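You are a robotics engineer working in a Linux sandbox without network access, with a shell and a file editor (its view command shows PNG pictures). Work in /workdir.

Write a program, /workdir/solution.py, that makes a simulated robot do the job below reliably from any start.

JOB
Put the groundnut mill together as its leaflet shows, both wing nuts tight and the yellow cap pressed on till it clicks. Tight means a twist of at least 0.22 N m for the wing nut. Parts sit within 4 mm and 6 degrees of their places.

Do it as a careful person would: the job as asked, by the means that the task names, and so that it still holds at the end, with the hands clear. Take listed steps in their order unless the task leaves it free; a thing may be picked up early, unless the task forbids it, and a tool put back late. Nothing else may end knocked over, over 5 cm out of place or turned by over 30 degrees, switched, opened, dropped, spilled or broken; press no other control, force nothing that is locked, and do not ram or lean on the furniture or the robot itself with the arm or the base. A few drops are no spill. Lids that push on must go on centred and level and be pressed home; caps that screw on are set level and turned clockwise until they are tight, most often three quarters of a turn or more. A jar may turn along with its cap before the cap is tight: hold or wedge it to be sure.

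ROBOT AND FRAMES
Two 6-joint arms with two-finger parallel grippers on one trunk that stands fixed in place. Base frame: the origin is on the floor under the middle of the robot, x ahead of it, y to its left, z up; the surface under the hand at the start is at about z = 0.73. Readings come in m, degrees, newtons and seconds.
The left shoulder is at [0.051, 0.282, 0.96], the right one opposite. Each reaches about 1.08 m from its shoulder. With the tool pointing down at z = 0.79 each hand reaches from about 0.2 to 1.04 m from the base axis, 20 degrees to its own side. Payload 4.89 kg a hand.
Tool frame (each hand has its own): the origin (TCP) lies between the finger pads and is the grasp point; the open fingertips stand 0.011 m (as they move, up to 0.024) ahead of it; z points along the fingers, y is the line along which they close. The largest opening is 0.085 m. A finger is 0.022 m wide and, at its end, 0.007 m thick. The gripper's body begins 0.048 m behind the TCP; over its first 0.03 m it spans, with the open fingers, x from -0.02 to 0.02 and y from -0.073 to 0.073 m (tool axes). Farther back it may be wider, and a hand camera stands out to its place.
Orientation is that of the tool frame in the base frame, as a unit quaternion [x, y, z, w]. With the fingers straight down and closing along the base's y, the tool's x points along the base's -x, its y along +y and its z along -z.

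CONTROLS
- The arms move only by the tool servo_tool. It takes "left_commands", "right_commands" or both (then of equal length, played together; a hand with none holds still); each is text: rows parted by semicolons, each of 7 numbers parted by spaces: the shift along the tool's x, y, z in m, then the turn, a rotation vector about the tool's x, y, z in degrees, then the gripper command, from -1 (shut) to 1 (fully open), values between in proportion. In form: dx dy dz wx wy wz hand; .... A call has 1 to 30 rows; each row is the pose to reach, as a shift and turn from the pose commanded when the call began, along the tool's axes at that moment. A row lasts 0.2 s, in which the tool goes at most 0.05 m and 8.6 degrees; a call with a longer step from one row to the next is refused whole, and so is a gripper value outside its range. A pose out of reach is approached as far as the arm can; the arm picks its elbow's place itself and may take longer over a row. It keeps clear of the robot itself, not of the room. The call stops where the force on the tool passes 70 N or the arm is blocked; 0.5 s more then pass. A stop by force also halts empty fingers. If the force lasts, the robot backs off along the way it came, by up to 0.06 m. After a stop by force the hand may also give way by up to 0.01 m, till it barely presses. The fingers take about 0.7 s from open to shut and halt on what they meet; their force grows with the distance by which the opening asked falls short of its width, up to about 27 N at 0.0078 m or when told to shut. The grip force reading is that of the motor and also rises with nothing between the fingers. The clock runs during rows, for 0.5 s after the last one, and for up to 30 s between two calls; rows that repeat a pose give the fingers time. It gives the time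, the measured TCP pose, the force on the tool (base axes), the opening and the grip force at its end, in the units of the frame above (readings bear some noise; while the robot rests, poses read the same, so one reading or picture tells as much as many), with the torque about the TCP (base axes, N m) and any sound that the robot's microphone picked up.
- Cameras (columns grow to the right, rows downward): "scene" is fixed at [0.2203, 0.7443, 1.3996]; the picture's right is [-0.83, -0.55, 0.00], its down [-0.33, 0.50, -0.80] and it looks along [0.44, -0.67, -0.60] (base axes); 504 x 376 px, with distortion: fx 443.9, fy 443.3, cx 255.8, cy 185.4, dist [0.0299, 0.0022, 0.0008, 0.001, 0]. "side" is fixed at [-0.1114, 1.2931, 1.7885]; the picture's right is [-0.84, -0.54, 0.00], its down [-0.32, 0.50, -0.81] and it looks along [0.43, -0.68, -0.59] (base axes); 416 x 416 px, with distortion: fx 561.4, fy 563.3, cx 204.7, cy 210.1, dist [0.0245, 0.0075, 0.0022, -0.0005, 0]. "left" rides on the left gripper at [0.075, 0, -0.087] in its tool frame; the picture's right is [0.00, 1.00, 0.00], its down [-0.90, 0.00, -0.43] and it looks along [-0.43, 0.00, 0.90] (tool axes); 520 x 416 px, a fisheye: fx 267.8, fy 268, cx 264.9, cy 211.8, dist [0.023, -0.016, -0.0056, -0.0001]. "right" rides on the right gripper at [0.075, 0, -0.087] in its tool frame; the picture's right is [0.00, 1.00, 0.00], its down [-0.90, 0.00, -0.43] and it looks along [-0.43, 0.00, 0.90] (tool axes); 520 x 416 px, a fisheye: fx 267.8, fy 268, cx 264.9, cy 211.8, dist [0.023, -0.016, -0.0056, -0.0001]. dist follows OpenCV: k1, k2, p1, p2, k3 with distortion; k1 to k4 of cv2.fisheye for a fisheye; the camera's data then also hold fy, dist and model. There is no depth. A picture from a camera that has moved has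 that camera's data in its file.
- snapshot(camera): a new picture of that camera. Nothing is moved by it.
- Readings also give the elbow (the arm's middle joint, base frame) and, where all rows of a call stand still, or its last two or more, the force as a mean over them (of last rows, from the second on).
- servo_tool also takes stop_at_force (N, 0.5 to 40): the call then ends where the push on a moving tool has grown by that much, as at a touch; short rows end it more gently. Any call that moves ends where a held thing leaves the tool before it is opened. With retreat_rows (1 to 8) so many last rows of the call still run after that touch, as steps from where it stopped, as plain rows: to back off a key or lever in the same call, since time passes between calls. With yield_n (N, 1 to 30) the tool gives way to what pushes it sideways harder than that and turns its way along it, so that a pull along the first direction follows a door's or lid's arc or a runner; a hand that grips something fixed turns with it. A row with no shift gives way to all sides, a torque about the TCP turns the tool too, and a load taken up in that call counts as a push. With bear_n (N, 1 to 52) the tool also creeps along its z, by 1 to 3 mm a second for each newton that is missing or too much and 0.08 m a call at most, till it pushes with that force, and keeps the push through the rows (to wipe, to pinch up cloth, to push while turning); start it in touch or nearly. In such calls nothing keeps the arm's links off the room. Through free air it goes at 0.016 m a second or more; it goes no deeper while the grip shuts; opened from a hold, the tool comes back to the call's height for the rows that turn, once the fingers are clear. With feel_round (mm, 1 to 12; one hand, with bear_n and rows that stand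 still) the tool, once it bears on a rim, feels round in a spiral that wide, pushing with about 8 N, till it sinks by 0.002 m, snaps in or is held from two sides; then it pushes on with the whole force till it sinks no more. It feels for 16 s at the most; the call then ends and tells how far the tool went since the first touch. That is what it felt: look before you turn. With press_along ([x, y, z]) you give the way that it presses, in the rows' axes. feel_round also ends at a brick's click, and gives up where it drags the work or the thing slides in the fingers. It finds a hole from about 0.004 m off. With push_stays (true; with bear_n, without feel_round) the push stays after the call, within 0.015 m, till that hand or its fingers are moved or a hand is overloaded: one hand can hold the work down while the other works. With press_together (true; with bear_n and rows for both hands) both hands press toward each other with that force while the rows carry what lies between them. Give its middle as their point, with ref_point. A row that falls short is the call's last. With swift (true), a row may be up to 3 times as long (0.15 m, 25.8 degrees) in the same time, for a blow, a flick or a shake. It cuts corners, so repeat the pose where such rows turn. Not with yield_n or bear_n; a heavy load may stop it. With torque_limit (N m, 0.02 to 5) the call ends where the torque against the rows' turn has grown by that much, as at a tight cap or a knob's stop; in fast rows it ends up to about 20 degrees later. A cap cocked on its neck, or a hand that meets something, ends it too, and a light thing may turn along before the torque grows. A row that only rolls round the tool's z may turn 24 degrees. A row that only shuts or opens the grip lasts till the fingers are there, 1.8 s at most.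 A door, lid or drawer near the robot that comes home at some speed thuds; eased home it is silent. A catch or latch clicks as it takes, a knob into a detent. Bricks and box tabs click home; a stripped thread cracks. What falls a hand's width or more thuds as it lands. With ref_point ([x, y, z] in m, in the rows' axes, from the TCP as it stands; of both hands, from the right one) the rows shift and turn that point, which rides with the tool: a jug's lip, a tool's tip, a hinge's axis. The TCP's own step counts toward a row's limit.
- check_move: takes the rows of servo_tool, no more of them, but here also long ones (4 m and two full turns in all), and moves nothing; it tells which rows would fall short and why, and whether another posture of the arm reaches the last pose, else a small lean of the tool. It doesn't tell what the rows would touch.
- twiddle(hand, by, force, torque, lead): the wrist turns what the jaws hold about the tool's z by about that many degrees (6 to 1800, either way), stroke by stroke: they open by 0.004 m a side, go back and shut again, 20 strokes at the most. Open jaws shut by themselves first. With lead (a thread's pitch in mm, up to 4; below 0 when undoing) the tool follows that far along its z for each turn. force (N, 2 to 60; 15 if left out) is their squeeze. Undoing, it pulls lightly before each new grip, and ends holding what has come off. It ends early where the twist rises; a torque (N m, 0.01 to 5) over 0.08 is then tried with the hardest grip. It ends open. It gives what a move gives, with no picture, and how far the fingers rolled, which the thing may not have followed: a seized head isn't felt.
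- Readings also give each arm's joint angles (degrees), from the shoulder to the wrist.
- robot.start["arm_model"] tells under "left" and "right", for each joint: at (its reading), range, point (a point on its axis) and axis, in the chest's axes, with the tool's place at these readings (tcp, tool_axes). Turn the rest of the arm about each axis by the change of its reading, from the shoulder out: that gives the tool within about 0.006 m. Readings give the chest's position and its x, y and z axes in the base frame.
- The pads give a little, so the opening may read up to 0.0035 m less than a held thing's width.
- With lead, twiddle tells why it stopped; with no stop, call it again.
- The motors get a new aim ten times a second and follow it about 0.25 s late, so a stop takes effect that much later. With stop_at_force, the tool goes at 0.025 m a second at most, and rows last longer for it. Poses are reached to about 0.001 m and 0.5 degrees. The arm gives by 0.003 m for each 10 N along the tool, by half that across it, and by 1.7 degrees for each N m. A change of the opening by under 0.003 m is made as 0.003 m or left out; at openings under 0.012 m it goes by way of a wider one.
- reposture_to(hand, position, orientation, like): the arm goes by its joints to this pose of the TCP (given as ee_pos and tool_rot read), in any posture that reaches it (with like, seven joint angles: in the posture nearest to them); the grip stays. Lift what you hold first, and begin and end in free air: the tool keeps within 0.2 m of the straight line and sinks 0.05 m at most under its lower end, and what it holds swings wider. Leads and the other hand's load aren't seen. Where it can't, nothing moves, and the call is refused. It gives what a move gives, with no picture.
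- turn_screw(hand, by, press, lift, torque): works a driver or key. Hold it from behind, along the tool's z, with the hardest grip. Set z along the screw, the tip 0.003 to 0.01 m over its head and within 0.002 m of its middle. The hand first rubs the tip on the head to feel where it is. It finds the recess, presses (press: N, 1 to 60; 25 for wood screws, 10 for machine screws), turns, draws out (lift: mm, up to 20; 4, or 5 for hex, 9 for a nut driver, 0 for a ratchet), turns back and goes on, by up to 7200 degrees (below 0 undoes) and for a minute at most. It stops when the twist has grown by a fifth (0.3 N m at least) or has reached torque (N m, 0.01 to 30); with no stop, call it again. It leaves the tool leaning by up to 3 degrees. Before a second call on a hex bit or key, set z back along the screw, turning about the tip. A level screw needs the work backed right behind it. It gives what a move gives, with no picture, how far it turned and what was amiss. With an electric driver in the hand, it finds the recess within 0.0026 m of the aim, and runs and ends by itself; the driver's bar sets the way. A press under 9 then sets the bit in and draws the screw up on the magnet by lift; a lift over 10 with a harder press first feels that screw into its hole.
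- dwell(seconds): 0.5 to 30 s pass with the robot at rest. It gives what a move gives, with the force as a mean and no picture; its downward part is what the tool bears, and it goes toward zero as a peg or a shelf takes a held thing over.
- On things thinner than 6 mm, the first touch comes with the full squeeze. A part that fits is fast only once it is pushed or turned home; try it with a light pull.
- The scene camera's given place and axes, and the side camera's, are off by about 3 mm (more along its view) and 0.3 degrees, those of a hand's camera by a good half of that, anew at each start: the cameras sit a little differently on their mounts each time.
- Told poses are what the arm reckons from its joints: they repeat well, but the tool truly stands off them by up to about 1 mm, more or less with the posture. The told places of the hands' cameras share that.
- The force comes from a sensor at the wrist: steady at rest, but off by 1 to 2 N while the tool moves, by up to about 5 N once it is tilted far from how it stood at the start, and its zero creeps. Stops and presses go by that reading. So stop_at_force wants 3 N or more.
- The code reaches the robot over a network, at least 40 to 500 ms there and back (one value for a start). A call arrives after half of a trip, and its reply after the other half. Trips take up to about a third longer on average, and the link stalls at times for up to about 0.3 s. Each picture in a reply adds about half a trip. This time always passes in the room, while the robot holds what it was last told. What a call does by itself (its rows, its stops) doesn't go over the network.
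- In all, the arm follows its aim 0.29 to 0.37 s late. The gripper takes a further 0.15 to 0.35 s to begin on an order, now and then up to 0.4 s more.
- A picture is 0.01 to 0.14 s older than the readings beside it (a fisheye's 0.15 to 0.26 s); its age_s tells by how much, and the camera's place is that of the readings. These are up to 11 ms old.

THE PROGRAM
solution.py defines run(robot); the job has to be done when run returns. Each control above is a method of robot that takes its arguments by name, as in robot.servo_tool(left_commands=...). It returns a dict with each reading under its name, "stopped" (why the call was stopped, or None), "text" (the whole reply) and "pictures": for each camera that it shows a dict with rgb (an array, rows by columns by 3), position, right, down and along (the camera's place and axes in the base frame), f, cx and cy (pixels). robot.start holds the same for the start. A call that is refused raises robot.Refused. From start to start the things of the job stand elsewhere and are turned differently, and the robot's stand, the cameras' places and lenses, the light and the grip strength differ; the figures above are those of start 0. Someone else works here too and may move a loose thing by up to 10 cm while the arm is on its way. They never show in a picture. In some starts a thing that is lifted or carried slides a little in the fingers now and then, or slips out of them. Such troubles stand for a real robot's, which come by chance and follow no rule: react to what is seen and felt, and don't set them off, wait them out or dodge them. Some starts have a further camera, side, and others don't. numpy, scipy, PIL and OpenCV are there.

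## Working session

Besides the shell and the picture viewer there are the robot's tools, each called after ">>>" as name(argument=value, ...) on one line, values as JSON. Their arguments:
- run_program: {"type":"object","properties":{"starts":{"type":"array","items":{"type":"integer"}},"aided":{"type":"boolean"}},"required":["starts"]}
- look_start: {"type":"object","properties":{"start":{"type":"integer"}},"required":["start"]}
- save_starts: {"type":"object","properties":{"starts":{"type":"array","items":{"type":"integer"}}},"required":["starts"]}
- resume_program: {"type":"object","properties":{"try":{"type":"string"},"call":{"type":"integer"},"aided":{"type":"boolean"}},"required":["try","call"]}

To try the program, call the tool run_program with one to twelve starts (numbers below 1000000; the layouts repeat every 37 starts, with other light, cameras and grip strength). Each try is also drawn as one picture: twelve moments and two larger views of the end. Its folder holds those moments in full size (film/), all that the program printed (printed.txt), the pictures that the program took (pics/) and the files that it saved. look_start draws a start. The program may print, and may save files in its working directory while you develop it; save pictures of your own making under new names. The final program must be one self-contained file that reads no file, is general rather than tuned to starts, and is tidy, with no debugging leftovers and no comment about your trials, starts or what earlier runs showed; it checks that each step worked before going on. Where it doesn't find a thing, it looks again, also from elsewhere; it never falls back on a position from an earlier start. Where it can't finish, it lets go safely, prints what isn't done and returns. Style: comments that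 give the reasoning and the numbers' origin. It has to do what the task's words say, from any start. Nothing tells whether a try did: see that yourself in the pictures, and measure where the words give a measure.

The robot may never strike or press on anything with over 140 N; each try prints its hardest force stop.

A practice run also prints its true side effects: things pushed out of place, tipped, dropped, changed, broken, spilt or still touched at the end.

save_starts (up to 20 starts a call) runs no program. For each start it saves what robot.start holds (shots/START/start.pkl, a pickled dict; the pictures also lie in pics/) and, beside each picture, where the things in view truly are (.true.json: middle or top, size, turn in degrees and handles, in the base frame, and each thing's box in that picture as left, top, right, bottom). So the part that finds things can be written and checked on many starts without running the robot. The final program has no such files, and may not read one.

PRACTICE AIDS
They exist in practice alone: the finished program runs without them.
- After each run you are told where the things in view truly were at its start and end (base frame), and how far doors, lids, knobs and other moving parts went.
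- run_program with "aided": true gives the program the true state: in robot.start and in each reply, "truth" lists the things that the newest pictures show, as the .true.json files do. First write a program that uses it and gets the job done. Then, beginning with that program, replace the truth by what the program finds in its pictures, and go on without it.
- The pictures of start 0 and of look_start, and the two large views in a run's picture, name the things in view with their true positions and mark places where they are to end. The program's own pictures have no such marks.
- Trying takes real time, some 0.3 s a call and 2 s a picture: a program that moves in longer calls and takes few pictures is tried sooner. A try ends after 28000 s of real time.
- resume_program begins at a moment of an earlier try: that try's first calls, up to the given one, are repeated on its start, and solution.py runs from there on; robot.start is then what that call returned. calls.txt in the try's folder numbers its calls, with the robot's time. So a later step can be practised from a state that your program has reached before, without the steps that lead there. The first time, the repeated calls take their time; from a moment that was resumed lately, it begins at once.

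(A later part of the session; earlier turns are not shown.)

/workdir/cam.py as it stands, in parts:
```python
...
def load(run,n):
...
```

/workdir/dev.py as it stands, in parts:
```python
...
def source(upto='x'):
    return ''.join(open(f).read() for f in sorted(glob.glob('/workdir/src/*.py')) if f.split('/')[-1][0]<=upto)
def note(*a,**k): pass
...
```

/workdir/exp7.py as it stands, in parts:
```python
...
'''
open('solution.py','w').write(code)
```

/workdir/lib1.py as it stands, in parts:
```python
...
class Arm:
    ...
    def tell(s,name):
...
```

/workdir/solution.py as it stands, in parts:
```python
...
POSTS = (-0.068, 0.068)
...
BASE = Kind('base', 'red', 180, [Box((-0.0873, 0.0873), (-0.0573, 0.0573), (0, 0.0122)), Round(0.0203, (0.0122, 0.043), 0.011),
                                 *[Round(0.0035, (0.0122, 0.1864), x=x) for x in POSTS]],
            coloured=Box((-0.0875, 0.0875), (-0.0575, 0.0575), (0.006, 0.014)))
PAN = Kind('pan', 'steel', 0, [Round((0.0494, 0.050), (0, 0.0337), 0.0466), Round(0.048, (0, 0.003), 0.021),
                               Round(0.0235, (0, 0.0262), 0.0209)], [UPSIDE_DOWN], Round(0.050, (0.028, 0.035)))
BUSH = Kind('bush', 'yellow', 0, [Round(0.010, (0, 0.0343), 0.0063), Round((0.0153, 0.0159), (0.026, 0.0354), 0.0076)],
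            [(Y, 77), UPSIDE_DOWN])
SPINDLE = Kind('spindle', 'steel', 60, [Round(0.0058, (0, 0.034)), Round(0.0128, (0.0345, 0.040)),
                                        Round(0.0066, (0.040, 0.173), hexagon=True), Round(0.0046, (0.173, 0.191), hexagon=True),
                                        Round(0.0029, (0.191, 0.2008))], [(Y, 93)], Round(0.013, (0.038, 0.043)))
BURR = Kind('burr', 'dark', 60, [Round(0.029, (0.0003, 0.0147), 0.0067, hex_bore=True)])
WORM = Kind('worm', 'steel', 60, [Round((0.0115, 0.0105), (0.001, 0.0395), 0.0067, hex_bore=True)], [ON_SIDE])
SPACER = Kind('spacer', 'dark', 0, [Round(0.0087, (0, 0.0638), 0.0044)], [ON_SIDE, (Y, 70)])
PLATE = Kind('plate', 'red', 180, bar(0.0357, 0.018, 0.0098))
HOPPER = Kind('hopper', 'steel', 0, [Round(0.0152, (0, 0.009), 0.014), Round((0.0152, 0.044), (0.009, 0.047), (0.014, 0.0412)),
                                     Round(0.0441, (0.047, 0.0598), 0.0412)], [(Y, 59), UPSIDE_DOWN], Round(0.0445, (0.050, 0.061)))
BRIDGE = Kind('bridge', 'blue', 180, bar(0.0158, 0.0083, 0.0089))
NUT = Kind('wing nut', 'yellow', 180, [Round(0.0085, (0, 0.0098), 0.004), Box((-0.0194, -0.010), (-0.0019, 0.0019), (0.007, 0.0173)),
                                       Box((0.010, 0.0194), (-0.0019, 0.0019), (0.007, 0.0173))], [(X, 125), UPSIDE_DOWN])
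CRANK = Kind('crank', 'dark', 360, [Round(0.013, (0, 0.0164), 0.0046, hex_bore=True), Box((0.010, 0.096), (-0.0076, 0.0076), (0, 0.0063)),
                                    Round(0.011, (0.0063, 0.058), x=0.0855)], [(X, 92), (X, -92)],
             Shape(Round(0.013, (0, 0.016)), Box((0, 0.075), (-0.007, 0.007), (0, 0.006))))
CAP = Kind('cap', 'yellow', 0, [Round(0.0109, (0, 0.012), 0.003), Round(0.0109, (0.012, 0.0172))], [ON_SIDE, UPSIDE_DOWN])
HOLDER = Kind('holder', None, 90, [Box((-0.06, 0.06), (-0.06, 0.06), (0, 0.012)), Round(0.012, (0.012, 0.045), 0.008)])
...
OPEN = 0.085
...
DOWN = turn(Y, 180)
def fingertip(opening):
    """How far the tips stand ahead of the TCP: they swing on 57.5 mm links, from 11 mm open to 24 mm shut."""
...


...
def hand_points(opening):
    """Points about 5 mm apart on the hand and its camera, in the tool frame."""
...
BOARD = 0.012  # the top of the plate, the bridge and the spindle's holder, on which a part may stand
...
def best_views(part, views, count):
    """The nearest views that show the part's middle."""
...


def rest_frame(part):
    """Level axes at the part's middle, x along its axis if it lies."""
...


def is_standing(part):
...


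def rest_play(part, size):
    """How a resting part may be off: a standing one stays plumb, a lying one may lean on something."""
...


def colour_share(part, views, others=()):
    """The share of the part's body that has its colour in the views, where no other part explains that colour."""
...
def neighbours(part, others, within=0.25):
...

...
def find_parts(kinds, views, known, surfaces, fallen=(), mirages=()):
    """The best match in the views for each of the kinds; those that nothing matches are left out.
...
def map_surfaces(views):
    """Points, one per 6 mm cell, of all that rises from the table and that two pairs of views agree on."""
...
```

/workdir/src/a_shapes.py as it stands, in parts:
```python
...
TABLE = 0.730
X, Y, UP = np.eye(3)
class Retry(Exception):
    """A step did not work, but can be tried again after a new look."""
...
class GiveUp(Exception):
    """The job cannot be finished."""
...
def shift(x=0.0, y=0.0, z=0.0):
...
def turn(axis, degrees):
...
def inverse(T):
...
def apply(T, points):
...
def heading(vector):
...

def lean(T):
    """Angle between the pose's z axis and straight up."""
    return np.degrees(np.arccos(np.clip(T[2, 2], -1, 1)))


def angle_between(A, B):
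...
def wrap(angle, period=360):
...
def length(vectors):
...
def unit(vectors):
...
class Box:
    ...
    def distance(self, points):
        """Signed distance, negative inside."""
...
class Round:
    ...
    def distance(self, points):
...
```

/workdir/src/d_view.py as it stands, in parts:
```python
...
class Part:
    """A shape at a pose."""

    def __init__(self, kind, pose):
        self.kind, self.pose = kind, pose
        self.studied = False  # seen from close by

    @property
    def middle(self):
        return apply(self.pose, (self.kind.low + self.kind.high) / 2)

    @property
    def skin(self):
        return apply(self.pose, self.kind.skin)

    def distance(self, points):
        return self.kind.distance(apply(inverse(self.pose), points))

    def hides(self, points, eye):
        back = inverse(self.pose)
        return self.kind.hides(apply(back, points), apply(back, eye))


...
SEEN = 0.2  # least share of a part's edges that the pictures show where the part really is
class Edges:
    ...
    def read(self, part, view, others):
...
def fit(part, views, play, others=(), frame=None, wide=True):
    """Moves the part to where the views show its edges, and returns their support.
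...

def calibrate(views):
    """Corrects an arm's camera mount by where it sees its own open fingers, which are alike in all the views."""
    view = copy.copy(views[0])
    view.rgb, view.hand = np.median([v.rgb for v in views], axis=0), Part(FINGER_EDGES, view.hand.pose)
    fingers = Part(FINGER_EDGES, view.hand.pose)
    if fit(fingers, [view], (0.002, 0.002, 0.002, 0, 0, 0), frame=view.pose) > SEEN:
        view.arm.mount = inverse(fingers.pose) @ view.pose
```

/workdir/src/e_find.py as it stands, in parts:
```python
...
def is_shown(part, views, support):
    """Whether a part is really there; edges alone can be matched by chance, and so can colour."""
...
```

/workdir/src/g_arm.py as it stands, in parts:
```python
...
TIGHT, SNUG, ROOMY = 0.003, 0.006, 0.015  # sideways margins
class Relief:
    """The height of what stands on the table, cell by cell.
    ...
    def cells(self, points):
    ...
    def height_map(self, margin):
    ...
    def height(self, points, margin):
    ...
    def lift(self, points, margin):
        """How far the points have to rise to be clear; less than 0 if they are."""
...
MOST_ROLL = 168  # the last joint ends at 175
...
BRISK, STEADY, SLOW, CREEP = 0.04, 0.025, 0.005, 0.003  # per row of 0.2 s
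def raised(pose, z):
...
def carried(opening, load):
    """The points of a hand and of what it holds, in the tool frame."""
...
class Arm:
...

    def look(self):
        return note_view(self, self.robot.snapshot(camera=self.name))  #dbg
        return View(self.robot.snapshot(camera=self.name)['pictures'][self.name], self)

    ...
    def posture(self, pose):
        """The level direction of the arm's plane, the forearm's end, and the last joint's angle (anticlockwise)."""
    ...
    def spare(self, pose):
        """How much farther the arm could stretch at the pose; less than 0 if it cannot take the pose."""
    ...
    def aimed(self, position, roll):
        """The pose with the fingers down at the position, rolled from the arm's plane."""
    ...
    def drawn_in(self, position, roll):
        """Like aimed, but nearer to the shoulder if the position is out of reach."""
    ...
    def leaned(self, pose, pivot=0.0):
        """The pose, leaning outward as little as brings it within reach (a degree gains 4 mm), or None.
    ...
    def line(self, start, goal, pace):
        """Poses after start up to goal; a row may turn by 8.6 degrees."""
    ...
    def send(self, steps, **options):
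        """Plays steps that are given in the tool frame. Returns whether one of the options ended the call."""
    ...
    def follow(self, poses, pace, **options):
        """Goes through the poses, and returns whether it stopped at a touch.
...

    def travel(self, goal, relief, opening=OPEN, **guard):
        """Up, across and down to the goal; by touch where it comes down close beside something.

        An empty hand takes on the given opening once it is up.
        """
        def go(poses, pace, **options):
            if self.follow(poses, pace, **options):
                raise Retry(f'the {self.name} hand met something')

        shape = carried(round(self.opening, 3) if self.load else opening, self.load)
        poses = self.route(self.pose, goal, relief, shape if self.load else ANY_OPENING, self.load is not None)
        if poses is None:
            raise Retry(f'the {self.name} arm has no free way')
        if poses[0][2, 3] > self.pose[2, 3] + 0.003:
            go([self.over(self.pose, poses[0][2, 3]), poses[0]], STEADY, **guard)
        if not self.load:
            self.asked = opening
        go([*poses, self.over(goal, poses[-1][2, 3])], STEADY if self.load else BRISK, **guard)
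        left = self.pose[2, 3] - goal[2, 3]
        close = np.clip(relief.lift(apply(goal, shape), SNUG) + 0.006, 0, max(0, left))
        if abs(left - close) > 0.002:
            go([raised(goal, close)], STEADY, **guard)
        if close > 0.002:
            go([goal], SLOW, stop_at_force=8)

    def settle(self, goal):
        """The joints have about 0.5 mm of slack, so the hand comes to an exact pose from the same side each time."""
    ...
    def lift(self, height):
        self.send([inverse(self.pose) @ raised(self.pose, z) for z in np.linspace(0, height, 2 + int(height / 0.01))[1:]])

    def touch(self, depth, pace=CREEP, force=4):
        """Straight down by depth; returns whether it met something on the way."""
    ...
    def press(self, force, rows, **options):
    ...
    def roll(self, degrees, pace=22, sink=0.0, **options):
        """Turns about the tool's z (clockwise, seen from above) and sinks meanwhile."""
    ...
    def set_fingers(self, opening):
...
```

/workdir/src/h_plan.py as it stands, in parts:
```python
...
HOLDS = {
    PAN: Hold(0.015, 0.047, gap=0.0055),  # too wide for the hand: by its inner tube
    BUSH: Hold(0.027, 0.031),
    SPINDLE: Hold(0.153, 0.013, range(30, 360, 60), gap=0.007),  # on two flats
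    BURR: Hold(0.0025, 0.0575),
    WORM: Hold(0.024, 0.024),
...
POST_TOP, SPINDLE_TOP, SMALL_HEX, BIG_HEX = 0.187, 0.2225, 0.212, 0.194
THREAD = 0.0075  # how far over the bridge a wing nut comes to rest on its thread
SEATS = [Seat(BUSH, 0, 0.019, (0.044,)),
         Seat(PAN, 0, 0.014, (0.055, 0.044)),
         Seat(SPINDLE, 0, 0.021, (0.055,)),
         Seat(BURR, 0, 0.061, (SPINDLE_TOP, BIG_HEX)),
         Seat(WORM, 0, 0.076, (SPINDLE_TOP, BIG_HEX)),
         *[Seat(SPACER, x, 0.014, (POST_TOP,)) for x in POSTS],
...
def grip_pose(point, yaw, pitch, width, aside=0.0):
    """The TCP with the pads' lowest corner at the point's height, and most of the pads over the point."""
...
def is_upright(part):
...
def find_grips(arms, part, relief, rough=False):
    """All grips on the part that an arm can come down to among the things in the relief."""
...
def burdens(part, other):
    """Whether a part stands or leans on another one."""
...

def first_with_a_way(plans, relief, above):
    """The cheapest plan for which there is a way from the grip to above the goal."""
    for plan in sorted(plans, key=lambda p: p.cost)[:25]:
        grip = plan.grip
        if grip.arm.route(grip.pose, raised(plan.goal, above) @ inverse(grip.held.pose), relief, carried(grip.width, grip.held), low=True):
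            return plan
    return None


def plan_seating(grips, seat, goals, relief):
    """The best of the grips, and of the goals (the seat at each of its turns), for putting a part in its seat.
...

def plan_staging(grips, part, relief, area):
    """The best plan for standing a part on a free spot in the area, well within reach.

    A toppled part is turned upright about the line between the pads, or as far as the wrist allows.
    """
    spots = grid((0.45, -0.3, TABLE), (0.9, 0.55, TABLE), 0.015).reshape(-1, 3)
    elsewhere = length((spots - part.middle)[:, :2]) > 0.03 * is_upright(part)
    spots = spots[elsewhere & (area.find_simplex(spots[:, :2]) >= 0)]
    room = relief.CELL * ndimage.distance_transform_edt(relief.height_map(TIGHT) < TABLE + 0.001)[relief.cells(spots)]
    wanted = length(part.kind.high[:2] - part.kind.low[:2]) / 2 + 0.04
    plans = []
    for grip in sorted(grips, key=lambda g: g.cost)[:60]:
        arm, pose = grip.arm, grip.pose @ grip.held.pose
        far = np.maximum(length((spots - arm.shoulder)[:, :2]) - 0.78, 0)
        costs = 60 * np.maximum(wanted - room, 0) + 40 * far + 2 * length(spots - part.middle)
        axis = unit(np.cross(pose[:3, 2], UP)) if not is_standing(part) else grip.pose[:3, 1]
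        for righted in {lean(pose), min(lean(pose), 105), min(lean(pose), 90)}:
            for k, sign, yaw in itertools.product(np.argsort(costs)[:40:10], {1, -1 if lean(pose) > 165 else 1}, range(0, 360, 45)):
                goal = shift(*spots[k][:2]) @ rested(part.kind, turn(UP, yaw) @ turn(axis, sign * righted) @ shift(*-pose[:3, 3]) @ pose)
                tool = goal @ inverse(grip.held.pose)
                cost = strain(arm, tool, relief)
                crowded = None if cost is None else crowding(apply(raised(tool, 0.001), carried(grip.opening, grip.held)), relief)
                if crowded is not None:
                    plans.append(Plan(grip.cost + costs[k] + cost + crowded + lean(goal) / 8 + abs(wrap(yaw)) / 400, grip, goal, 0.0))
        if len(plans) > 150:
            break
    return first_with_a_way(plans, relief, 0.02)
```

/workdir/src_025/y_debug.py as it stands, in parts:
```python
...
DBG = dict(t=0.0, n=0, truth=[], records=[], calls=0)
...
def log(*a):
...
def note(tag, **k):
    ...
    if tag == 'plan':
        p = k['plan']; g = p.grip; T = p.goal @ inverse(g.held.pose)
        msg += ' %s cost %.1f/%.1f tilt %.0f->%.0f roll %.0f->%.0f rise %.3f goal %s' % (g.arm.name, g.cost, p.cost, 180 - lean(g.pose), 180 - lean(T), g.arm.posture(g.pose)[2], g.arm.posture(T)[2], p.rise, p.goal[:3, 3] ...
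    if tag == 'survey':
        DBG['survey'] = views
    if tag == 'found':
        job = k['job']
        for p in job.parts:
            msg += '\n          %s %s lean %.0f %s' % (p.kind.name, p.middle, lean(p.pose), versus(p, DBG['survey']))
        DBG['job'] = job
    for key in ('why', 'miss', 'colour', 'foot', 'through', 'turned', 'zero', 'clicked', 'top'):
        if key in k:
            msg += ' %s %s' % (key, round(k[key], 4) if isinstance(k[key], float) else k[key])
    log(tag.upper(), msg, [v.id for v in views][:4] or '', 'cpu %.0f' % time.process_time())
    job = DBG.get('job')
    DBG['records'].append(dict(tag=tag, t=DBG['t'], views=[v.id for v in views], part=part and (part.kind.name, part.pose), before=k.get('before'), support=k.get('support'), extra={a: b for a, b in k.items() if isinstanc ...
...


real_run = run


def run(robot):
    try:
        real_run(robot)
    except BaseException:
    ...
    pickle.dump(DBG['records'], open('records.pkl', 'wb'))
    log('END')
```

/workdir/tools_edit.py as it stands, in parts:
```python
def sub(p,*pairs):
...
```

```bash
cd /workdir; cat > src/i_job.py <<'EOF'


# ----------------------------------------------------------------------------------------- the job

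# Where the hands look over the table from: x, y, yaw and pitch. At this height they clear all that stands on it.
STATIONS = {'left': [(0.64, 0.50, 0, 0), (0.78, 0.48, 0, 15), (0.72, 0.38, 80, 0), (0.76, 0.20, 0, 15), (0.72, 0.14, -80, 0),
                     (0.62, 0.18, 0, 0)],
            'right': [(0.64, -0.12, 0, 0), (0.78, -0.15, 0, 15), (0.72, 0.0, 80, 0), (0.70, -0.13, -80, 0)]}
STATION_HEIGHT = 1.05
LARGEST_FIRST = [PLATE, BRIDGE, HOPPER, PAN, BURR, CRANK, WORM, SPINDLE, BUSH, CAP, NUT, SPACER]
BARS, ON_HEXAGON = (PLATE, BRIDGE), (BURR, WORM, CRANK)
PITCH = 0.0013  # of the posts' thread
WINGS_FREE = 0.048  # an opening at which the fingers pass round a wing nut
CAP_HOME = 0.2318  # the cap's top over the table, once it has clicked
TIGHT_NUT = 0.34  # N m; the task asks for 0.22, and the wrist's reading is good to about 0.04


class Job:
    def __init__(self, robot):
        self.arms = [Arm(robot, 'left'), Arm(robot, 'right')]
        self.done = 0  # how many of the seats are finished
        self.mill, self.loose, self.holder = [], [], []  # the mill begins with its base
        self.surfaces = np.empty((0, 3))  # of all other things
        self.area = None  # where the parts lay at first, which is certain to be table
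        self.fallen, self.mirages, self.hemmed_in = set(), [], []
        self.active = self.studied_by = self.taken_from = None
        self.seat_in_doubt = False
        self.surveys = self.setbacks = 0
        self.random = np.random.default_rng(0)

    @property
    def parts(self):
        return self.mill + self.loose + self.holder

    @property
    def seat(self):
        return SEATS[self.done]

    def mounted(self, kind):
        return next(p for p in self.mill if p.kind is kind)

    def relief(self, *without, also=()):
        return Relief(self.surfaces, *[p.skin for p in self.parts if p not in without], *also)

    def future_mill(self, until=len(SEATS)):
        return [apply(self.mill[0].pose @ shift(seat.x, 0, seat.z), seat.kind.skin) for seat in SEATS[self.done:until]]

    def park(self, arm):
        pose = shift(0.45, 0.5 * arm.side, 1.08) @ DOWN
        if length((arm.pose - pose)[:3, 3]) > 0.01:
            arm.travel(pose, self.relief())

    def use(self, arm):
        """Only one arm works at a time; the other waits out of its way."""
        if arm is not self.active:
            self.park(next(other for other in self.arms if other is not arm))
            self.active = arm

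    def arm_for(self, point):
        """The working arm, unless the other one reaches the point better."""
        return max(self.arms, key=lambda arm: min(arm.spare(shift(*point) @ DOWN), 0.02) + 0.005 * (arm is self.active))

    # Seeing

    def survey(self):
        """Finds the mill, the loose parts and everything else on the table; each time from other places."""
        views, relief = [], self.relief()
        offset = self.random.uniform(-0.03, 0.03, 2) * (self.surveys > 0)
        for arm in sorted(self.arms, key=lambda a: a is not self.active):
            self.use(arm)
            for x, y, yaw, pitch in STATIONS[arm.name]:
                pose = shift(*offset + (x, y), STATION_HEIGHT) @ turn(UP, yaw) @ turn(Y, -pitch) @ DOWN
                arm.travel(pose, relief)
                views.append(arm.look())
                arm.follow([shift(x=0.04) @ pose], BRISK)
                views.append(arm.look())
            if not self.surveys:
                calibrate([view for view in views if view.arm is arm])
        self.surveys += 1
        note('survey', views=views)  #dbg
        surfaces, views = map_surfaces(views), views[::2]
        self.find_mill(views, surfaces)
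        self.find_loose(views, surfaces)
        # The parts' models are more exact than the stereo points on them, which scatter by some millimetres.
        near_parts = Relief(*[p.skin for p in self.parts], *self.future_mill()).height(surfaces, ROOMY)
        surfaces = surfaces[(near_parts < TABLE + 0.001) | (surfaces[:, 2] > near_parts + 0.03)]
        self.surfaces = np.vstack([surfaces + 0.004 * way for way in (X, -X, Y, -Y)])
        if self.area is None and len(self.loose) > len(SEATS) / 2:
            self.area = Delaunay([p.middle[:2] for p in self.parts])
        if self.area is None:
            raise Retry('the parts are not to be seen')
        self.hemmed_in = list(filter(self.will_be_hemmed_in, neighbours(self.mill[0], self.loose)))
        self.studied_by = None
        note('found', job=self)  #dbg

    def find_mill(self, views, surfaces):
        if self.mill and self.refit_mill(best_views(self.mill[0], views, 4), 0.003):
            return
        found = find_parts([BASE], views, [], surfaces)
        if not found:
            raise Retry('the base is not to be seen')
        if not self.mill:
            self.mill = found
        else:
            self.move_mill(min((found[0].pose @ turn(UP, a) for a in (0, 180)), key=lambda T: angle_between(T, self.mill[0].pose)))

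    def find_loose(self, views, surfaces):
        wanted = sorted((seat.kind for seat in SEATS[len(self.mill) - 1:]), key=LARGEST_FIRST.index)
        self.loose = find_parts(wanted, views, self.mill, surfaces, self.fallen, self.mirages)
        for spindle in self.loose:
            if spindle.kind is SPINDLE and is_upright(spindle):
                tries = [Part(HOLDER, shift(*spindle.pose[:2, 3], TABLE) @ turn(UP, yaw)) for yaw in range(0, 90, 10)]
                near = best_views(tries[0], views, 4)
                self.holder = [max(tries, key=lambda holder: fit(holder, near, (0, 0, 0, 0, 0, 4), neighbours(holder, self.loose)))]

    def will_be_hemmed_in(self, part):
        """Whether there will be no good grip on a part when its turn comes, because the mill has grown in the way."""
        its_turn = max(k for k, seat in enumerate(SEATS) if seat.kind is part.kind)
        relief = self.relief(*self.loose, also=self.future_mill(its_turn))
        return part.kind is not SPINDLE and not any(grip.cost < 5 for grip in find_grips(self.arms, part, relief, rough=True))

    def move_mill(self, base_pose):
        move = base_pose @ inverse(self.mill[0].pose)
        for part in self.mill:
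            part.pose = move @ part.pose

    def refit_mill(self, views, play):
        base = Part(BASE, self.mill[0].pose)
        support = fit(base, views, (play, play, 0, 0, 0, 400 * play), self.mill[1:])
        note('mill', part=base, views=views, support=support, before=self.mill[0].pose)  #dbg
        if support > SEEN:
            self.move_mill(base.pose)
        return support > SEEN

    def refit(self, part, views, play, frame=None):
        """Fits a known part anew, and returns whether the views show it. A hexagon that may be far off is tried at three turns."""
        yaws = (0, 20, -20) if part.kind.period == 60 and play[5] > 2 else (0,)
        support, seen = best_fit([Part(part.kind, part.pose @ turn(UP, a)) for a in yaws], views, play, neighbours(part, self.parts), frame)
        note('refit', part=seen, views=views, support=support, before=part.pose)  #dbg
        if not is_shown(seen, views, support):
            return False
        part.pose = seen.pose
        return True

    def look_round(self, arm, point):
        """Two views from opposite sides of a point, so that what the camera's mount is off by cancels out."""
        self.use(arm)
        way, relief = np.copysign(1, arm.posture(arm.pose)[2]), self.relief()
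        pose = arm.drawn_in(point, 85 * way)
        swept = np.vstack([apply(pose @ turn(UP, a), hand_points(OPEN)[::5]) for a in range(0, 360, 20)])
        arm.travel(arm.drawn_in(pose[:3, 3] + max(0, relief.lift(swept, ROOMY) + 0.012) * UP, 85 * way), relief)
        views = [arm.look()]
        arm.roll(180 * way)
        return views + [arm.look()]

    def study_mill(self, arm):
        """Measures the mill with the arm that is to work on it: each arm has its own small errors."""
        top = max(p.skin[:, 2].max() for p in self.mill)
        views = self.look_round(arm, np.r_[self.mill[0].pose[:2, 3], top + 0.045])
        self.studied_by = None
        if not self.refit_mill(views, 0.002):
            raise Retry('the base is not where it was')
        # The bush and the spindle have play; the later of the two guides what comes next.
        for guide in [p for p in self.mill if p.kind in (BUSH, SPINDLE)][-1:]:
            self.refit(guide, views, (0.0007, 0.0007, 0, 0, 0, guide.kind.period / 60))
        self.studied_by = arm
        return views

    def study_toppled(self, part):
        """A toppled part may lean at any angle, which far views do not tell."""
        views = self.look_round(self.arm_for(part.middle + 0.1 * UP), part.middle + 0.07 * UP)
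        others, frame = neighbours(part, self.parts), rest_frame(part)
        tries = [Part(part.kind, frame @ turn(Y, a) @ inverse(frame) @ part.pose) for a in (0, 15, -15)]
        support, seen = best_fit(tries, views, rest_play(part, 0.003), others, frame)
        note('toppled', part=seen, views=views, support=support, before=part.pose)  #dbg
        if not is_shown(seen, views, support):
            self.mirages.append(part)
            raise Retry(f'the {part.kind.name} is not where it was')
        part.pose, part.studied = raised(seen.pose, max(0, TABLE - seen.skin[:, 2].min())), True

    def check_load(self, arm, view):
        """Measures how the part is held. It can slide along the pads, swing between them and spin about its own axis."""
        held, kind = arm.held, arm.load.kind
        frame = shift(*apply(arm.pose, (fingertip(arm.opening) - 0.005) * UP))
        across, along = arm.pose[:3, 1], held.pose[:3, 2]
        frame[:3, :3] = np.column_stack([unit(np.cross(across, along)), across, np.cross(unit(np.cross(across, along)), across)])
        play = np.array((0.001, 0.0003, 0.001, 1.5 if kind is HOPPER else 0.15, 1.0, 0.7 * (kind.period > 0 and kind is not SPINDLE)))
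        slid = Part(kind, held.pose)
        support, wide_support = fit(held, [view], play, self.mill, frame, wide=False), fit(slid, [view], 3.5 * play, self.mill, frame)
        note('load', part=slid if wide_support > support + 0.08 else held, views=[view], support=support, before=arm.held.pose, arm=arm, why='%.2f' % wide_support)  #dbg
        # A wide search gains up to 0.07 by chance.
        if wide_support > support + 0.08:
            support, held = wide_support, slid
        if not is_shown(held, [view], support):
            raise Retry(f'the {kind.name} has shifted in the fingers')
        arm.load.pose = inverse(arm.pose) @ held.pose

    def check_base(self, view, held):
        base = Part(BASE, self.mill[0].pose)
        support = fit(base, [view], (0.001, 0.001, 0, 0, 0, 0.3), [*self.mill[1:], held])
        note('target', part=base, views=[view], support=support, before=self.mill[0].pose)  #dbg
        if support < SEEN or length(base.middle - self.mill[0].middle) > 0.003:
            raise Retry('the base is not where it was')

    def find_on_mill(self, views, near):
        """The part that the views show in the present seat or caught above it, or None.

        Without a pose to start near, each of its turns is tried.
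        """
        seat = self.seat
        pose, others = self.seat_pose(seat, near), self.mill[:self.done + 1]
        yaws = range(0, seat.kind.period, 20) if near is None and seat.kind in (NUT, CRANK) else (0,)

        def best(rises, tilt):
            tries = [Part(seat.kind, raised(pose, rise) @ turn(UP, yaw)) for yaw in yaws for rise in rises]
            play = 0.0007, 0.0007, 0.0015, tilt, tilt, 6 * (seat.kind.period > 0)
            support, part = max(((fit(p, views, play, others, p.pose), p) for p in tries), key=lambda f: f[0])
            note('seated', part=part, views=views, support=support, before=pose, colour=float(colour_share(part, views)))  #dbg
            return support * is_shown(part, views, support), part

        support, part = best((0, -THREAD / 2, -THREAD) if near is None and seat.kind is NUT else (0,), 0)
        if support < 0.42:
            caught = best([*np.subtract(seat.entries, seat.z), *np.arange(0.008, seat.entries[0] - seat.z, 0.008)], 3)
            if caught[0] > max(support, SEEN) + 0.1:
                support, part = caught
        return part if support else None

    def check_seat(self, arm, near=None):
        """Returns whether the present seat's part is on the mill. If it is caught above its seat it counts as loose."""
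        part = self.find_on_mill(self.study_mill(arm), near)
        del self.mill[self.done + 1:]
        self.seat_in_doubt = False
        if part is None:
            return False
        if part.pose[2, 3] > TABLE + self.seat.z + 0.004:
            self.loose.append(part)
        else:
            rise = part.pose[2, 3] - TABLE - self.seat.z if part.kind is NUT else 0
            self.mill.append(Part(part.kind, raised(self.seat_pose(self.seat, part.pose), rise)))
        return True

    # Handling

    def grips(self, part, rough=False):
        """Grips on a part. The working arm is preferred; after setbacks chance has a say, so that they do not repeat."""
        if any(burdens(other, part) for other in neighbours(part, self.loose, 0.15)):
            return []
        return [grip._replace(cost=grip.cost + 0.7 * (grip.arm is not self.active) + self.setbacks * self.random.random() / 2)
                for grip in find_grips(self.arms, part, self.relief(part), rough)]

    def take(self, part, planner, for_mill=False):
        """Plans, looks at the part from just over the grip, plans again if it lies otherwise, and takes it.

        Returns the plan, or None if there is none.
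        """
        if not is_standing(part) and not part.studied:
            self.study_toppled(part)
        for _ in range(6):
            plan = planner(part)
            if plan is None:
                return None
            grip, arm = plan.grip, plan.grip.arm
            note('plan', plan=plan, part=part)  #dbg
            if for_mill and self.studied_by is not arm:
                self.study_mill(arm)
                continue
            self.use(arm)
            arm.travel(raised(grip.pose, grip.hover), self.relief(), grip.opening)
            before, middle = part.pose, part.middle
            if not self.refit(part, [arm.look()], (0.002, 0.002, 0, 0, 0, rest_play(part, 0.002)[5]), rest_frame(part)):
                self.mirages.append(part)
                raise Retry(f'the {part.kind.name} is not where it was')
            # The fingers turn the spindle to its flats by themselves.
            if length(part.middle - middle) < 0.003 and (part.kind is SPINDLE or angle_between(part.pose, before) < 3.5):
                break
        else:
            raise Retry(f'the {part.kind.name} cannot be made out')
        if part.kind is SPINDLE and is_upright(part):
            part.pose = shift(*part.middle - middle) @ before
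        pose = part.pose @ inverse(before) @ grip.pose
        self.close_on(arm, pose, part.kind, grip.width)
        self.loose.remove(part)
        if part.skin[:, 2].min() < TABLE + 2 * BOARD:
            self.taken_from = pose @ grip.held.pose
        arm.load = Part(part.kind, inverse(arm.pose) @ pose @ grip.held.pose)
        arm.load.pose[1, 3] = grip.held.pose[1, 3]  # the fingers centre it between them
        return plan

    def close_on(self, arm, pose, kind, width):
        """From over the pose down to it, and shuts the fingers."""
        opening = arm.asked
        arm.settle(raised(pose, arm.pose[2, 3] - pose[2, 3]))
        if arm.follow([pose], SLOW, stop_at_force=5) and arm.pose[2, 3] > pose[2, 3] + 0.003:
            raise Retry(f'the fingers came down on something at the {kind.name}')
        arm.set_fingers(0.0)
        if abs(arm.opening - width) > 0.004 or arm.opening < 0.0015:
            arm.set_fingers(opening)
            raise Retry(f'the fingers did not get the {kind.name}')

    def let_go(self, arm, opening=None):
        """Opens the fingers and lifts them clear. Returns the part, at the pose at which it was let go."""
        part, arm.load = arm.held, None
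        arm.set_fingers(opening or min(round(arm.opening + 0.014, 3), OPEN))
        arm.lift(0.025)
        return part

    def put_down(self, arm, goal, **guard):
        arm.travel(raised(goal, 0.02) @ inverse(arm.load.pose), self.relief(), **guard)
        arm.touch(0.035)
        part = self.let_go(arm)
        if lean(part.pose) > 12:
            self.fallen.add(part.kind)
        else:
            part.pose = shift(*goal[:3, 3]) @ turn(UP, heading(goal[:3, 0]))
        self.loose.append(part)
        return part

    def put_back(self, arm):
        """Returns the load to where it was taken from, by touch; if it hangs on something, it is left there."""
        try:
            self.put_down(arm, self.taken_from, stop_at_force=12)
        except Retry:
            self.seat_in_doubt = True
            if arm.load:
                self.fallen.add(arm.load.kind)
                arm.touch(arm.foot + 0.01, SLOW)
                self.let_go(arm)
            raise

    def stage(self, part, keep_free=()):
        """Moves a part to a free spot within easy reach, upright. Returns whether it could."""
        def planner(part):
            reserved = self.relief(part, also=[*keep_free, *self.future_mill()])
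            return plan_staging(self.grips(part, rough=True), part, self.relief(part), reserved, self.area)

        plan = self.take(part, planner)
        if plan and lean(self.put_down(plan.grip.arm, plan.goal).pose) > 0.1:
            self.survey()
        return plan is not None

    def make_room(self, part):
        """Moves the neighbour that keeps the hands from a part."""
        def blame(other):
            frees = bool(find_grips(self.arms, part, self.relief(part, other), rough=True))
            return not burdens(other, part), not frees, part.distance(other.skin).min()

        for other in sorted(neighbours(part, self.loose, 0.18), key=blame):
            if other.kind is not SPINDLE and self.stage(other, [part.skin + 0.05 * way for way in (X, -X, Y, -Y)]):
                return
        raise Retry(f'there is no way to take the {part.kind.name}')

    # Assembling

    def seat_pose(self, seat, near=None):
        """The seat's pose; with near, at that one of its turns which is nearest to that pose."""
        pose = self.mill[0].pose @ shift(seat.x, 0, seat.z)
        if seat.kind in (SPINDLE, *ON_HEXAGON, CAP):
            guide = self.mounted(BUSH if seat.kind is SPINDLE else SPINDLE).pose
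            pose[:2, 3] = guide[:2, 3]
            if seat.kind is not SPINDLE:
                pose = pose @ turn(UP, wrap(yaw_of(guide) - yaw_of(pose), 60))
        if near is None:
            return pose
        off = yaw_of(near) - yaw_of(pose)
        period = 60 if seat.kind is CRANK else 0 if seat.kind is NUT else seat.kind.period
        return pose @ turn(UP, off - wrap(off, period) if period else off)

    def seating_plan(self, part, seat):
        # The crank goes on along the bridge, as the leaflet shows it.
        step = 180 if seat.kind is CRANK else 15 if seat.kind is NUT else seat.kind.period or 15
        goals = [self.seat_pose(seat) @ turn(UP, yaw) for yaw in range(0, 360, step)]
        return plan_seating(self.grips(part), seat, goals, self.relief(part))

    def is_on_both_posts(self, arm):
        """The eyes' chamfers guide a bar from 2 mm off. An eye that is farther off stays on its post's tip
        and swings the bar between the pads, with too little force to feel; but the camera sees it."""
        if arm.foot > POST_TOP - 0.005:
            arm.touch(arm.foot - POST_TOP + 0.007, force=9)
        self.check_load(arm, arm.look())
        return arm.foot < POST_TOP - 0.004 and lean(arm.held.pose) < 2.5

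    def lower(self, arm, seat, goal, rise):
        """Lowers the held part by touch, and returns whether it got well past all its entries."""
        end, low_enough = seat.z + (rise if rise > 0.0015 else -0.004), seat.z + rise + 0.003
        through, is_bar = max(low_enough, seat.entries[-1] - 0.02), seat.kind in BARS
        # Each leg begins by making up for what the last one strayed.
        for z in [*[entry + 0.004 for entry in seat.entries[1:]], POST_TOP - 0.007 if is_bar else end]:
            if arm.bring([raised(goal, z - seat.z)], CREEP, stop_at_force=4):
                break
        if is_bar and not self.is_on_both_posts(arm):
            return False
        twists = [15, -30, 45] if seat.kind in ON_HEXAGON else [] if is_bar else [0]
        for _ in range(8):
            note('lowered', foot=arm.foot, through=low_enough, arm=arm)  #dbg
            start = arm.foot
            if start < low_enough:
                return True
            if start > through and not is_bar:
                arm.press(8, 3, feel_round=4)
            if arm.foot > end + 0.001:
                arm.touch(arm.foot - end, force=4 if arm.foot > through and not is_bar else 8)
            if arm.foot > start - 0.003:
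                if not twists or arm.foot < through:
                    break
                arm.lift(0.003)
                self.turn_load(arm, twists.pop(0))
                arm.touch(arm.foot - end)
        note('lowered', foot=arm.foot, through=through, arm=arm)  #dbg
        return arm.foot < through

    def turn_load(self, arm, degrees):
        """Turns the held part about its own axis."""
        arm.bring([arm.held.pose @ turn(UP, a) for a in np.linspace(0, degrees, 2 + int(abs(degrees) / 5))[1:]], STEADY)

    def insert(self, seat, plan):
        arm, above = plan.grip.arm, seat.entries[0] + 0.008 - seat.z
        arm.travel(raised(self.seat_pose(seat, plan.goal), above) @ inverse(arm.load.pose), self.relief())
        self.seat_in_doubt = True
        for attempt, yaw in enumerate((0, 0, 1, -1)):
            view = arm.look()
            self.check_load(arm, view)
            self.check_base(view, arm.held)
            aside = self.random.uniform(-0.0007, 0.0007, 2) * (attempt > 1)
            goal = self.seat_pose(seat, plan.goal) @ shift(*aside) @ turn(UP, yaw)
            arm.settle(raised(goal, above) @ inverse(arm.load.pose))
            if self.lower(arm, seat, goal, plan.rise):
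                return
            # An eye that is cocked on a post comes free if the bar is first levelled about its other end.
            level = arm.foot - seat.z + POSTS[1] * np.sin(np.radians(lean(arm.held.pose)))
            if arm.bring([raised(goal, min(level, above)), raised(goal, above)], CREEP, stop_at_force=12):
                break
        raise Retry(f'the {seat.kind.name} does not go in')

    def fill(self, seat):
        """One move toward filling the seat: puts its part in, or brings that where it can be taken from."""
        def urgency(part):
            others = [p for p in self.loose if p.kind is not part.kind]
            return (part.pose[2, 3] < TABLE + seat.z + 0.004 or length(part.middle[:2] - self.seat_pose(seat)[:2, 3]) > 0.02,
                    not any(burdens(part, p) for p in neighbours(part, others, 0.15)),
                    min([1, *[p.distance(part.skin).min() for p in others]]))

        candidates = sorted((p for p in self.loose if p.kind is seat.kind), key=urgency)
        if not candidates:
            self.fallen.add(seat.kind)
            self.mirages, self.seat_in_doubt = self.mirages[1:], True
            raise Retry(f'the {seat.kind.name} is not to be seen')
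        for part in candidates:
            plan = self.take(part, lambda p: self.seating_plan(p, seat), for_mill=True)
            if plan:
                break
        else:
            if not any(self.stage(part) for part in candidates):
                self.make_room(candidates[0])
            return
        arm = plan.grip.arm
        self.insert(seat, plan)
        if seat.kind is CRANK:
            self.turn_load(arm, wrap(yaw_of(self.mill[0].pose) - yaw_of(arm.held.pose), 180))
        part = self.let_go(arm, plan.grip.opening)
        if seat.kind in ON_HEXAGON:
            spindle = self.mounted(SPINDLE)
            spindle.pose = spindle.pose @ turn(UP, wrap(yaw_of(part.pose) - yaw_of(spindle.pose), 60))
        self.mill.append(Part(seat.kind, self.seat_pose(seat, part.pose)))
        if not self.check_seat(arm, part.pose):
            self.fallen.add(seat.kind)
            raise Retry(f'the {seat.kind.name} is not in its seat')

    def tighten(self, nut):
        """Runs a wing nut down in half turns, then tightens it in small steps against the wrist's reading.

        At the edge of its reach the hand leans by a few degrees; the pads then rock on the nut like a universal joint.
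        """
        hold, seated = HOLDS[NUT], TABLE + self.seat.z - THREAD
        arm = self.arm_for(nut.middle + 0.04 * UP)
        if arm is not self.studied_by:
            self.study_mill(arm)
        poses = [raised(nut.pose, 0.015) @ grip_pose((0, 0, hold.height), yaw, 0, hold.width) for yaw in hold.yaws]
        over = arm.leaned(max(poses, key=lambda p: (arm.posture(p)[2] < 160, arm.posture(p)[2])), fingertip(hold.width) - 0.003)
        if over is None:
            raise Retry('the wing nut is out of reach')
        arm.travel(over, self.relief(), round(hold.width + 2 * hold.gap, 3))
        self.seat_in_doubt = True
        self.close_on(arm, raised(over, 0.012 * np.sin(np.radians(lean(over))) - 0.015), NUT, hold.width)
        turned, zero, lowest = 0.0, arm.twist, arm.pose[2, 3] + seated - nut.pose[2, 3] + 0.0005

        def regrip():
            """Half a turn back the wings stand as before."""
            arm.set_fingers(WINGS_FREE)
            arm.roll(-180, sink=arm.pose[2, 3] - lowest if turned > 500 else 0.0)
            arm.set_fingers(0.0)
            if abs(arm.opening - hold.width) > 0.004:
                arm.set_fingers(WINGS_FREE)
                raise Retry('the fingers lost the wing nut')

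        # It is pressed lightly until the thread has caught, and turned more slowly toward the end.
        while turned < 3600:
            before = arm.posture(arm.pose)[2]
            if before < -15:
                regrip()
                continue
            stroke, pressing = min(180, before + 160), {'bear_n': 4} if turned < 500 else {}
            stopped = arm.roll(stroke, 22 if turned < 1500 else 9, PITCH * stroke / 360, torque_limit=0.12, **pressing)
            turned += before - arm.posture(arm.pose)[2]
            note('stroke', arm=arm, turned=turned, zero=zero)  #dbg
            if stopped and abs(arm.twist - zero) > 0.08:
                break
        for _ in range(60):
            if abs(arm.twist - zero) > TIGHT_NUT:
                break
            if arm.posture(arm.pose)[2] < -MOST_ROLL + 4:
                regrip()
            arm.roll(3)
        tight = abs(arm.twist - zero) > TIGHT_NUT
        note('tight', arm=arm, zero=float(arm.twist - zero), turned=turned)  #dbg
        arm.set_fingers(WINGS_FREE)
        arm.lift(0.03)
        if not tight:
            raise Retry('the wing nut does not get tight')
        if not self.check_seat(arm) or self.mill[-1].pose[2, 3] > seated + 0.004:
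            self.seat_in_doubt = True
            raise Retry('the wing nut is not down on the bridge')

    def press_cap(self, cap):
        """Presses the cap home with the shut fingertips; its catch takes about 14 N."""
        arm = self.active
        tips = cap.pose[:3, 3] + (CAP.height + 0.008) * UP
        over = arm.aimed(tips + fingertip(0) * UP, np.copysign(90, arm.posture(arm.pose)[2]))
        if arm.spare(over) < 0:
            # A leaning hand presses with its nearer finger, whose middle lies 5 mm off its own.
            over = arm.leaned(shift(*0.005 * arm.posture(over)[0]) @ over, fingertip(0))
        if over is None:
            raise Retry('the cap is out of reach')
        arm.travel(over, self.relief(), 0.0)
        arm.touch(0.018)
        for force in (24, 34):
            arm.press(force, 10)
            top = apply(arm.pose, fingertip(0) * UP)[2] - TABLE
            note('pressed', arm=arm, clicked=arm.snapped, top=top)  #dbg
            if arm.snapped:
                break
        arm.lift(0.04)
        if not arm.snapped and abs(top - CAP_HOME) > 0.0015:
            self.seat_in_doubt = True
            raise Retry('the cap has not clicked')

    def advance(self):
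        if len(self.mill) > self.done + 1:
            if self.seat.kind is NUT:
                self.tighten(self.mill[-1])
            elif self.seat.kind is CAP:
                self.press_cap(self.mill[-1])
            self.done += 1
            self.setbacks = 0
        # Once the pan has left its place there is room for what has to come out from behind the mill.
        elif self.done < 2 or not any(self.stage(part) for part in self.hemmed_in if part in self.loose):
            for arm in self.arms:
                arm.snapped = False
            self.fill(self.seat)

    def recover(self):
        """Frees the hands, and has a new look at the seat or at everything."""
        for arm in self.arms:
            if arm.load:
                self.put_back(arm)
        if self.seat_in_doubt:
            arm = self.arm_for(self.seat_pose(self.seat)[:3, 3] + 0.05 * UP)
            try:
                if self.check_seat(arm):
                    return
            except Retry:
                self.survey()
                self.check_seat(arm)
                return
        self.survey()

    def run(self):
        step = self.survey
        step = resumed(self, step)  #dbg
        for _ in range(100):
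            try:
                checkpoint(self, step)  #dbg
                step()
                if self.done == len(SEATS):
                    return
                step = self.advance
            except Retry as trouble:
                print(f'Trying again: {trouble}.')
                note('retry', why=str(trouble))  #dbg
                if isinstance(trouble, Slipped):
                    self.fallen.add(trouble.kind)
                self.setbacks += 1
                if self.setbacks > 7:
                    raise GiveUp(trouble)
                step = self.recover
        raise GiveUp('it takes too many moves')

    def finish(self):
        """Puts down what a hand still holds, and takes both hands out of the way."""
        for arm in sorted(self.arms, key=lambda a: a is not self.active):
            with contextlib.suppress(Retry):
                if arm.load:
                    self.put_back(arm)
            with contextlib.suppress(Retry):
                self.park(arm)


def run(robot):
    job = Job(robot)
    try:
        job.run()
        print('The mill is together.')
    except GiveUp as why:
        print(f'Not done, because {why}. Still to mount:', ', '.join(seat.kind.name for seat in SEATS[job.done:]))
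    job.finish()
EOF
python3 - <<'EOF'
from tools_edit import sub
sub('a_shapes.py',("""def lean(T)""","""def yaw_of(T):
    return heading(T[:3, 0])


def lean(T)"""))
sub('d_view.py',("""def calibrate(""","""def best_fit(tries, *arguments):
    \"\"\"Fits each of the tries; returns the best support and its part.\"\"\"
    return max(((fit(part, *arguments), part) for part in tries), key=lambda result: result[0])


def calibrate("""))
sub('g_arm.py',("""    def look(self):""","""    @property
    def held(self):
        return Part(self.load.kind, self.pose @ self.load.pose)

    @property
    def foot(self):
        \"\"\"The height of the held part's foot over the table.\"\"\"
        return self.held.pose[2, 3] - TABLE

    def look(self):"""),
("""    def travel(self""","""    def bring(self, poses, pace, **options):
        \"\"\"Like follow, for poses of the held part.\"\"\"
        return self.follow([pose @ inverse(self.load.pose) for pose in poses], pace, **options)

    def travel(self"""),
("""        self.send([inverse(self.pose) @ raised(self.pose, z) for z in np.linspace(0, height, 2 + int(height / 0.01))[1:]])""",
"""        top = self.over(self.pose, self.pose[2, 3] + height)
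        self.send([inverse(self.pose) @ row for row in self.line(self.pose, top, 0.01)])"""))
sub('h_plan.py',("def plan_staging(grips, part, relief, area):","def plan_staging(grips, part, relief, reserved, area):"),
("""    A toppled part is turned""","""    reserved is the relief with all that the spot has to keep clear of. A toppled part is turned"""),
("""upright about the line between the pads, or as far as the wrist allows.""","""upright
    about the line between the pads, or as far as the wrist allows."""),
("room = relief.CELL * ndimage.distance_transform_edt(relief.height_map(TIGHT) < TABLE + 0.001)[relief.cells(spots)]","room = reserved.CELL * ndimage.distance_transform_edt(reserved.height_map(TIGHT) < TABLE + 0.001)[reserved.cells(spots)]"),
("carried(grip.opening, grip.held)), relief)\n                if crowded","carried(grip.opening, grip.held)), reserved)\n                if crowded"),
("for p in sorted(plans","for p in sorted(plans") if 0 else ("def first_with_a_way","def first_with_a_way"))
sub('y_debug.py',("""real_run = run
""","""RESUME = None
STATES = {}


def freeze(o):
    if isinstance(o, Kind): return ('#kind', o.name)
    if isinstance(o, Part): return ('#part', id(o), o.kind.name, o.pose.copy(), o.studied)
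    if isinstance(o, Arm): return ('#arm', o.name)
    if isinstance(o, (list, set)): return type(o)(freeze(x) for x in o)
    return copy.deepcopy(o) if isinstance(o, np.random.Generator) else o


def checkpoint(job, step):
    calls = DBG['calls'] + DBG['n']
    STATES[calls] = dict(job={k: freeze(v) for k, v in vars(job).items()}, step=step.__name__, dbg={k: DBG[k] for k in ('t', 'n', 'calls')},
                         arms=[{k: freeze(v) for k, v in vars(a).items() if k != 'robot'} for a in job.arms])
    if step.__name__ == 'recover' or len(job.mill) <= job.done + 1 or job.seat.kind in (NUT, CAP):
        log('STEP', calls, step.__name__, job.done, job.seat.kind.name)


def resumed(job, step):
    return getattr(job, RESUME['step']) if RESUME else step


real_init = Job.__init__


def thawing_init(job, robot):
    if not RESUME:
        return real_init(job, robot)
    kinds = {k.name: k for k in globals().values() if isinstance(k, Kind)}
    arms, parts = {n: Arm.__new__(Arm) for n in ('left', 'right')}, {}

    def thaw(o):
        if isinstance(o, tuple) and o and isinstance(o[0], str):
            if o[0] == '#kind': return kinds[o[1]]
            if o[0] == '#arm': return arms[o[1]]
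            p = parts.setdefault(o[1], Part(kinds[o[2]], o[3])); p.studied = o[4]
            return p
        return type(o)(thaw(x) for x in o) if isinstance(o, (list, set)) else o
    for d in RESUME['arms']:
        vars(arms[d['name']]).update({k: thaw(v) for k, v in d.items()}, robot=robot)
    vars(job).update({k: thaw(v) for k, v in RESUME['job'].items()})
    DBG.update(RESUME['dbg'], job=job, survey=[])


Job.__init__ = thawing_init
real_run = run
"""),
("""    log('END')""","""    pickle.dump(STATES, open('states.pkl', 'wb'))
    log('END')"""),
("""        DBG['job'] = job""","""        msg += '\\n          hemmed ' + str([(p.kind.name, p.middle.round(3)) for p in job.hemmed_in])
        DBG['job'] = job"""))
EOF
cat > build.py <<'EOF'
"""python3 build.py [final] [resume RUN CALL] [patch FILE]: joins src/ into solution.py"""
import glob,sys,pickle,base64,zlib
A=sys.argv
final='final' in A
text=''.join(open(f).read() for f in sorted(glob.glob('/workdir/src/*.py')) if not (final and 'y_debug' in f))
if final: text=''.join(l for l in text.splitlines(True) if not l.rstrip().endswith('#dbg'))
if 'resume' in A:
    k=A.index('resume'); state=pickle.load(open(f'/workdir/runs/{A[k+1]}/states.pkl','rb'))[int(A[k+2])]
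    text+='\nimport base64, zlib\nRESUME = pickle.loads(zlib.decompress(base64.b64decode(%r)))\n'%base64.b64encode(zlib.compress(pickle.dumps(state)))
if 'patch' in A: text+='\n'+open(A[A.index('patch')+1]).read()
compile(text,'solution.py','exec'); open('/workdir/solution.py','w').write(text); print(len(text.splitlines()),'lines')
EOF
python3 build.py; python3 -m pyflakes solution.py 2>&1 | head
```

```text
2018 lines
python3.13: No module named pyflakes
```

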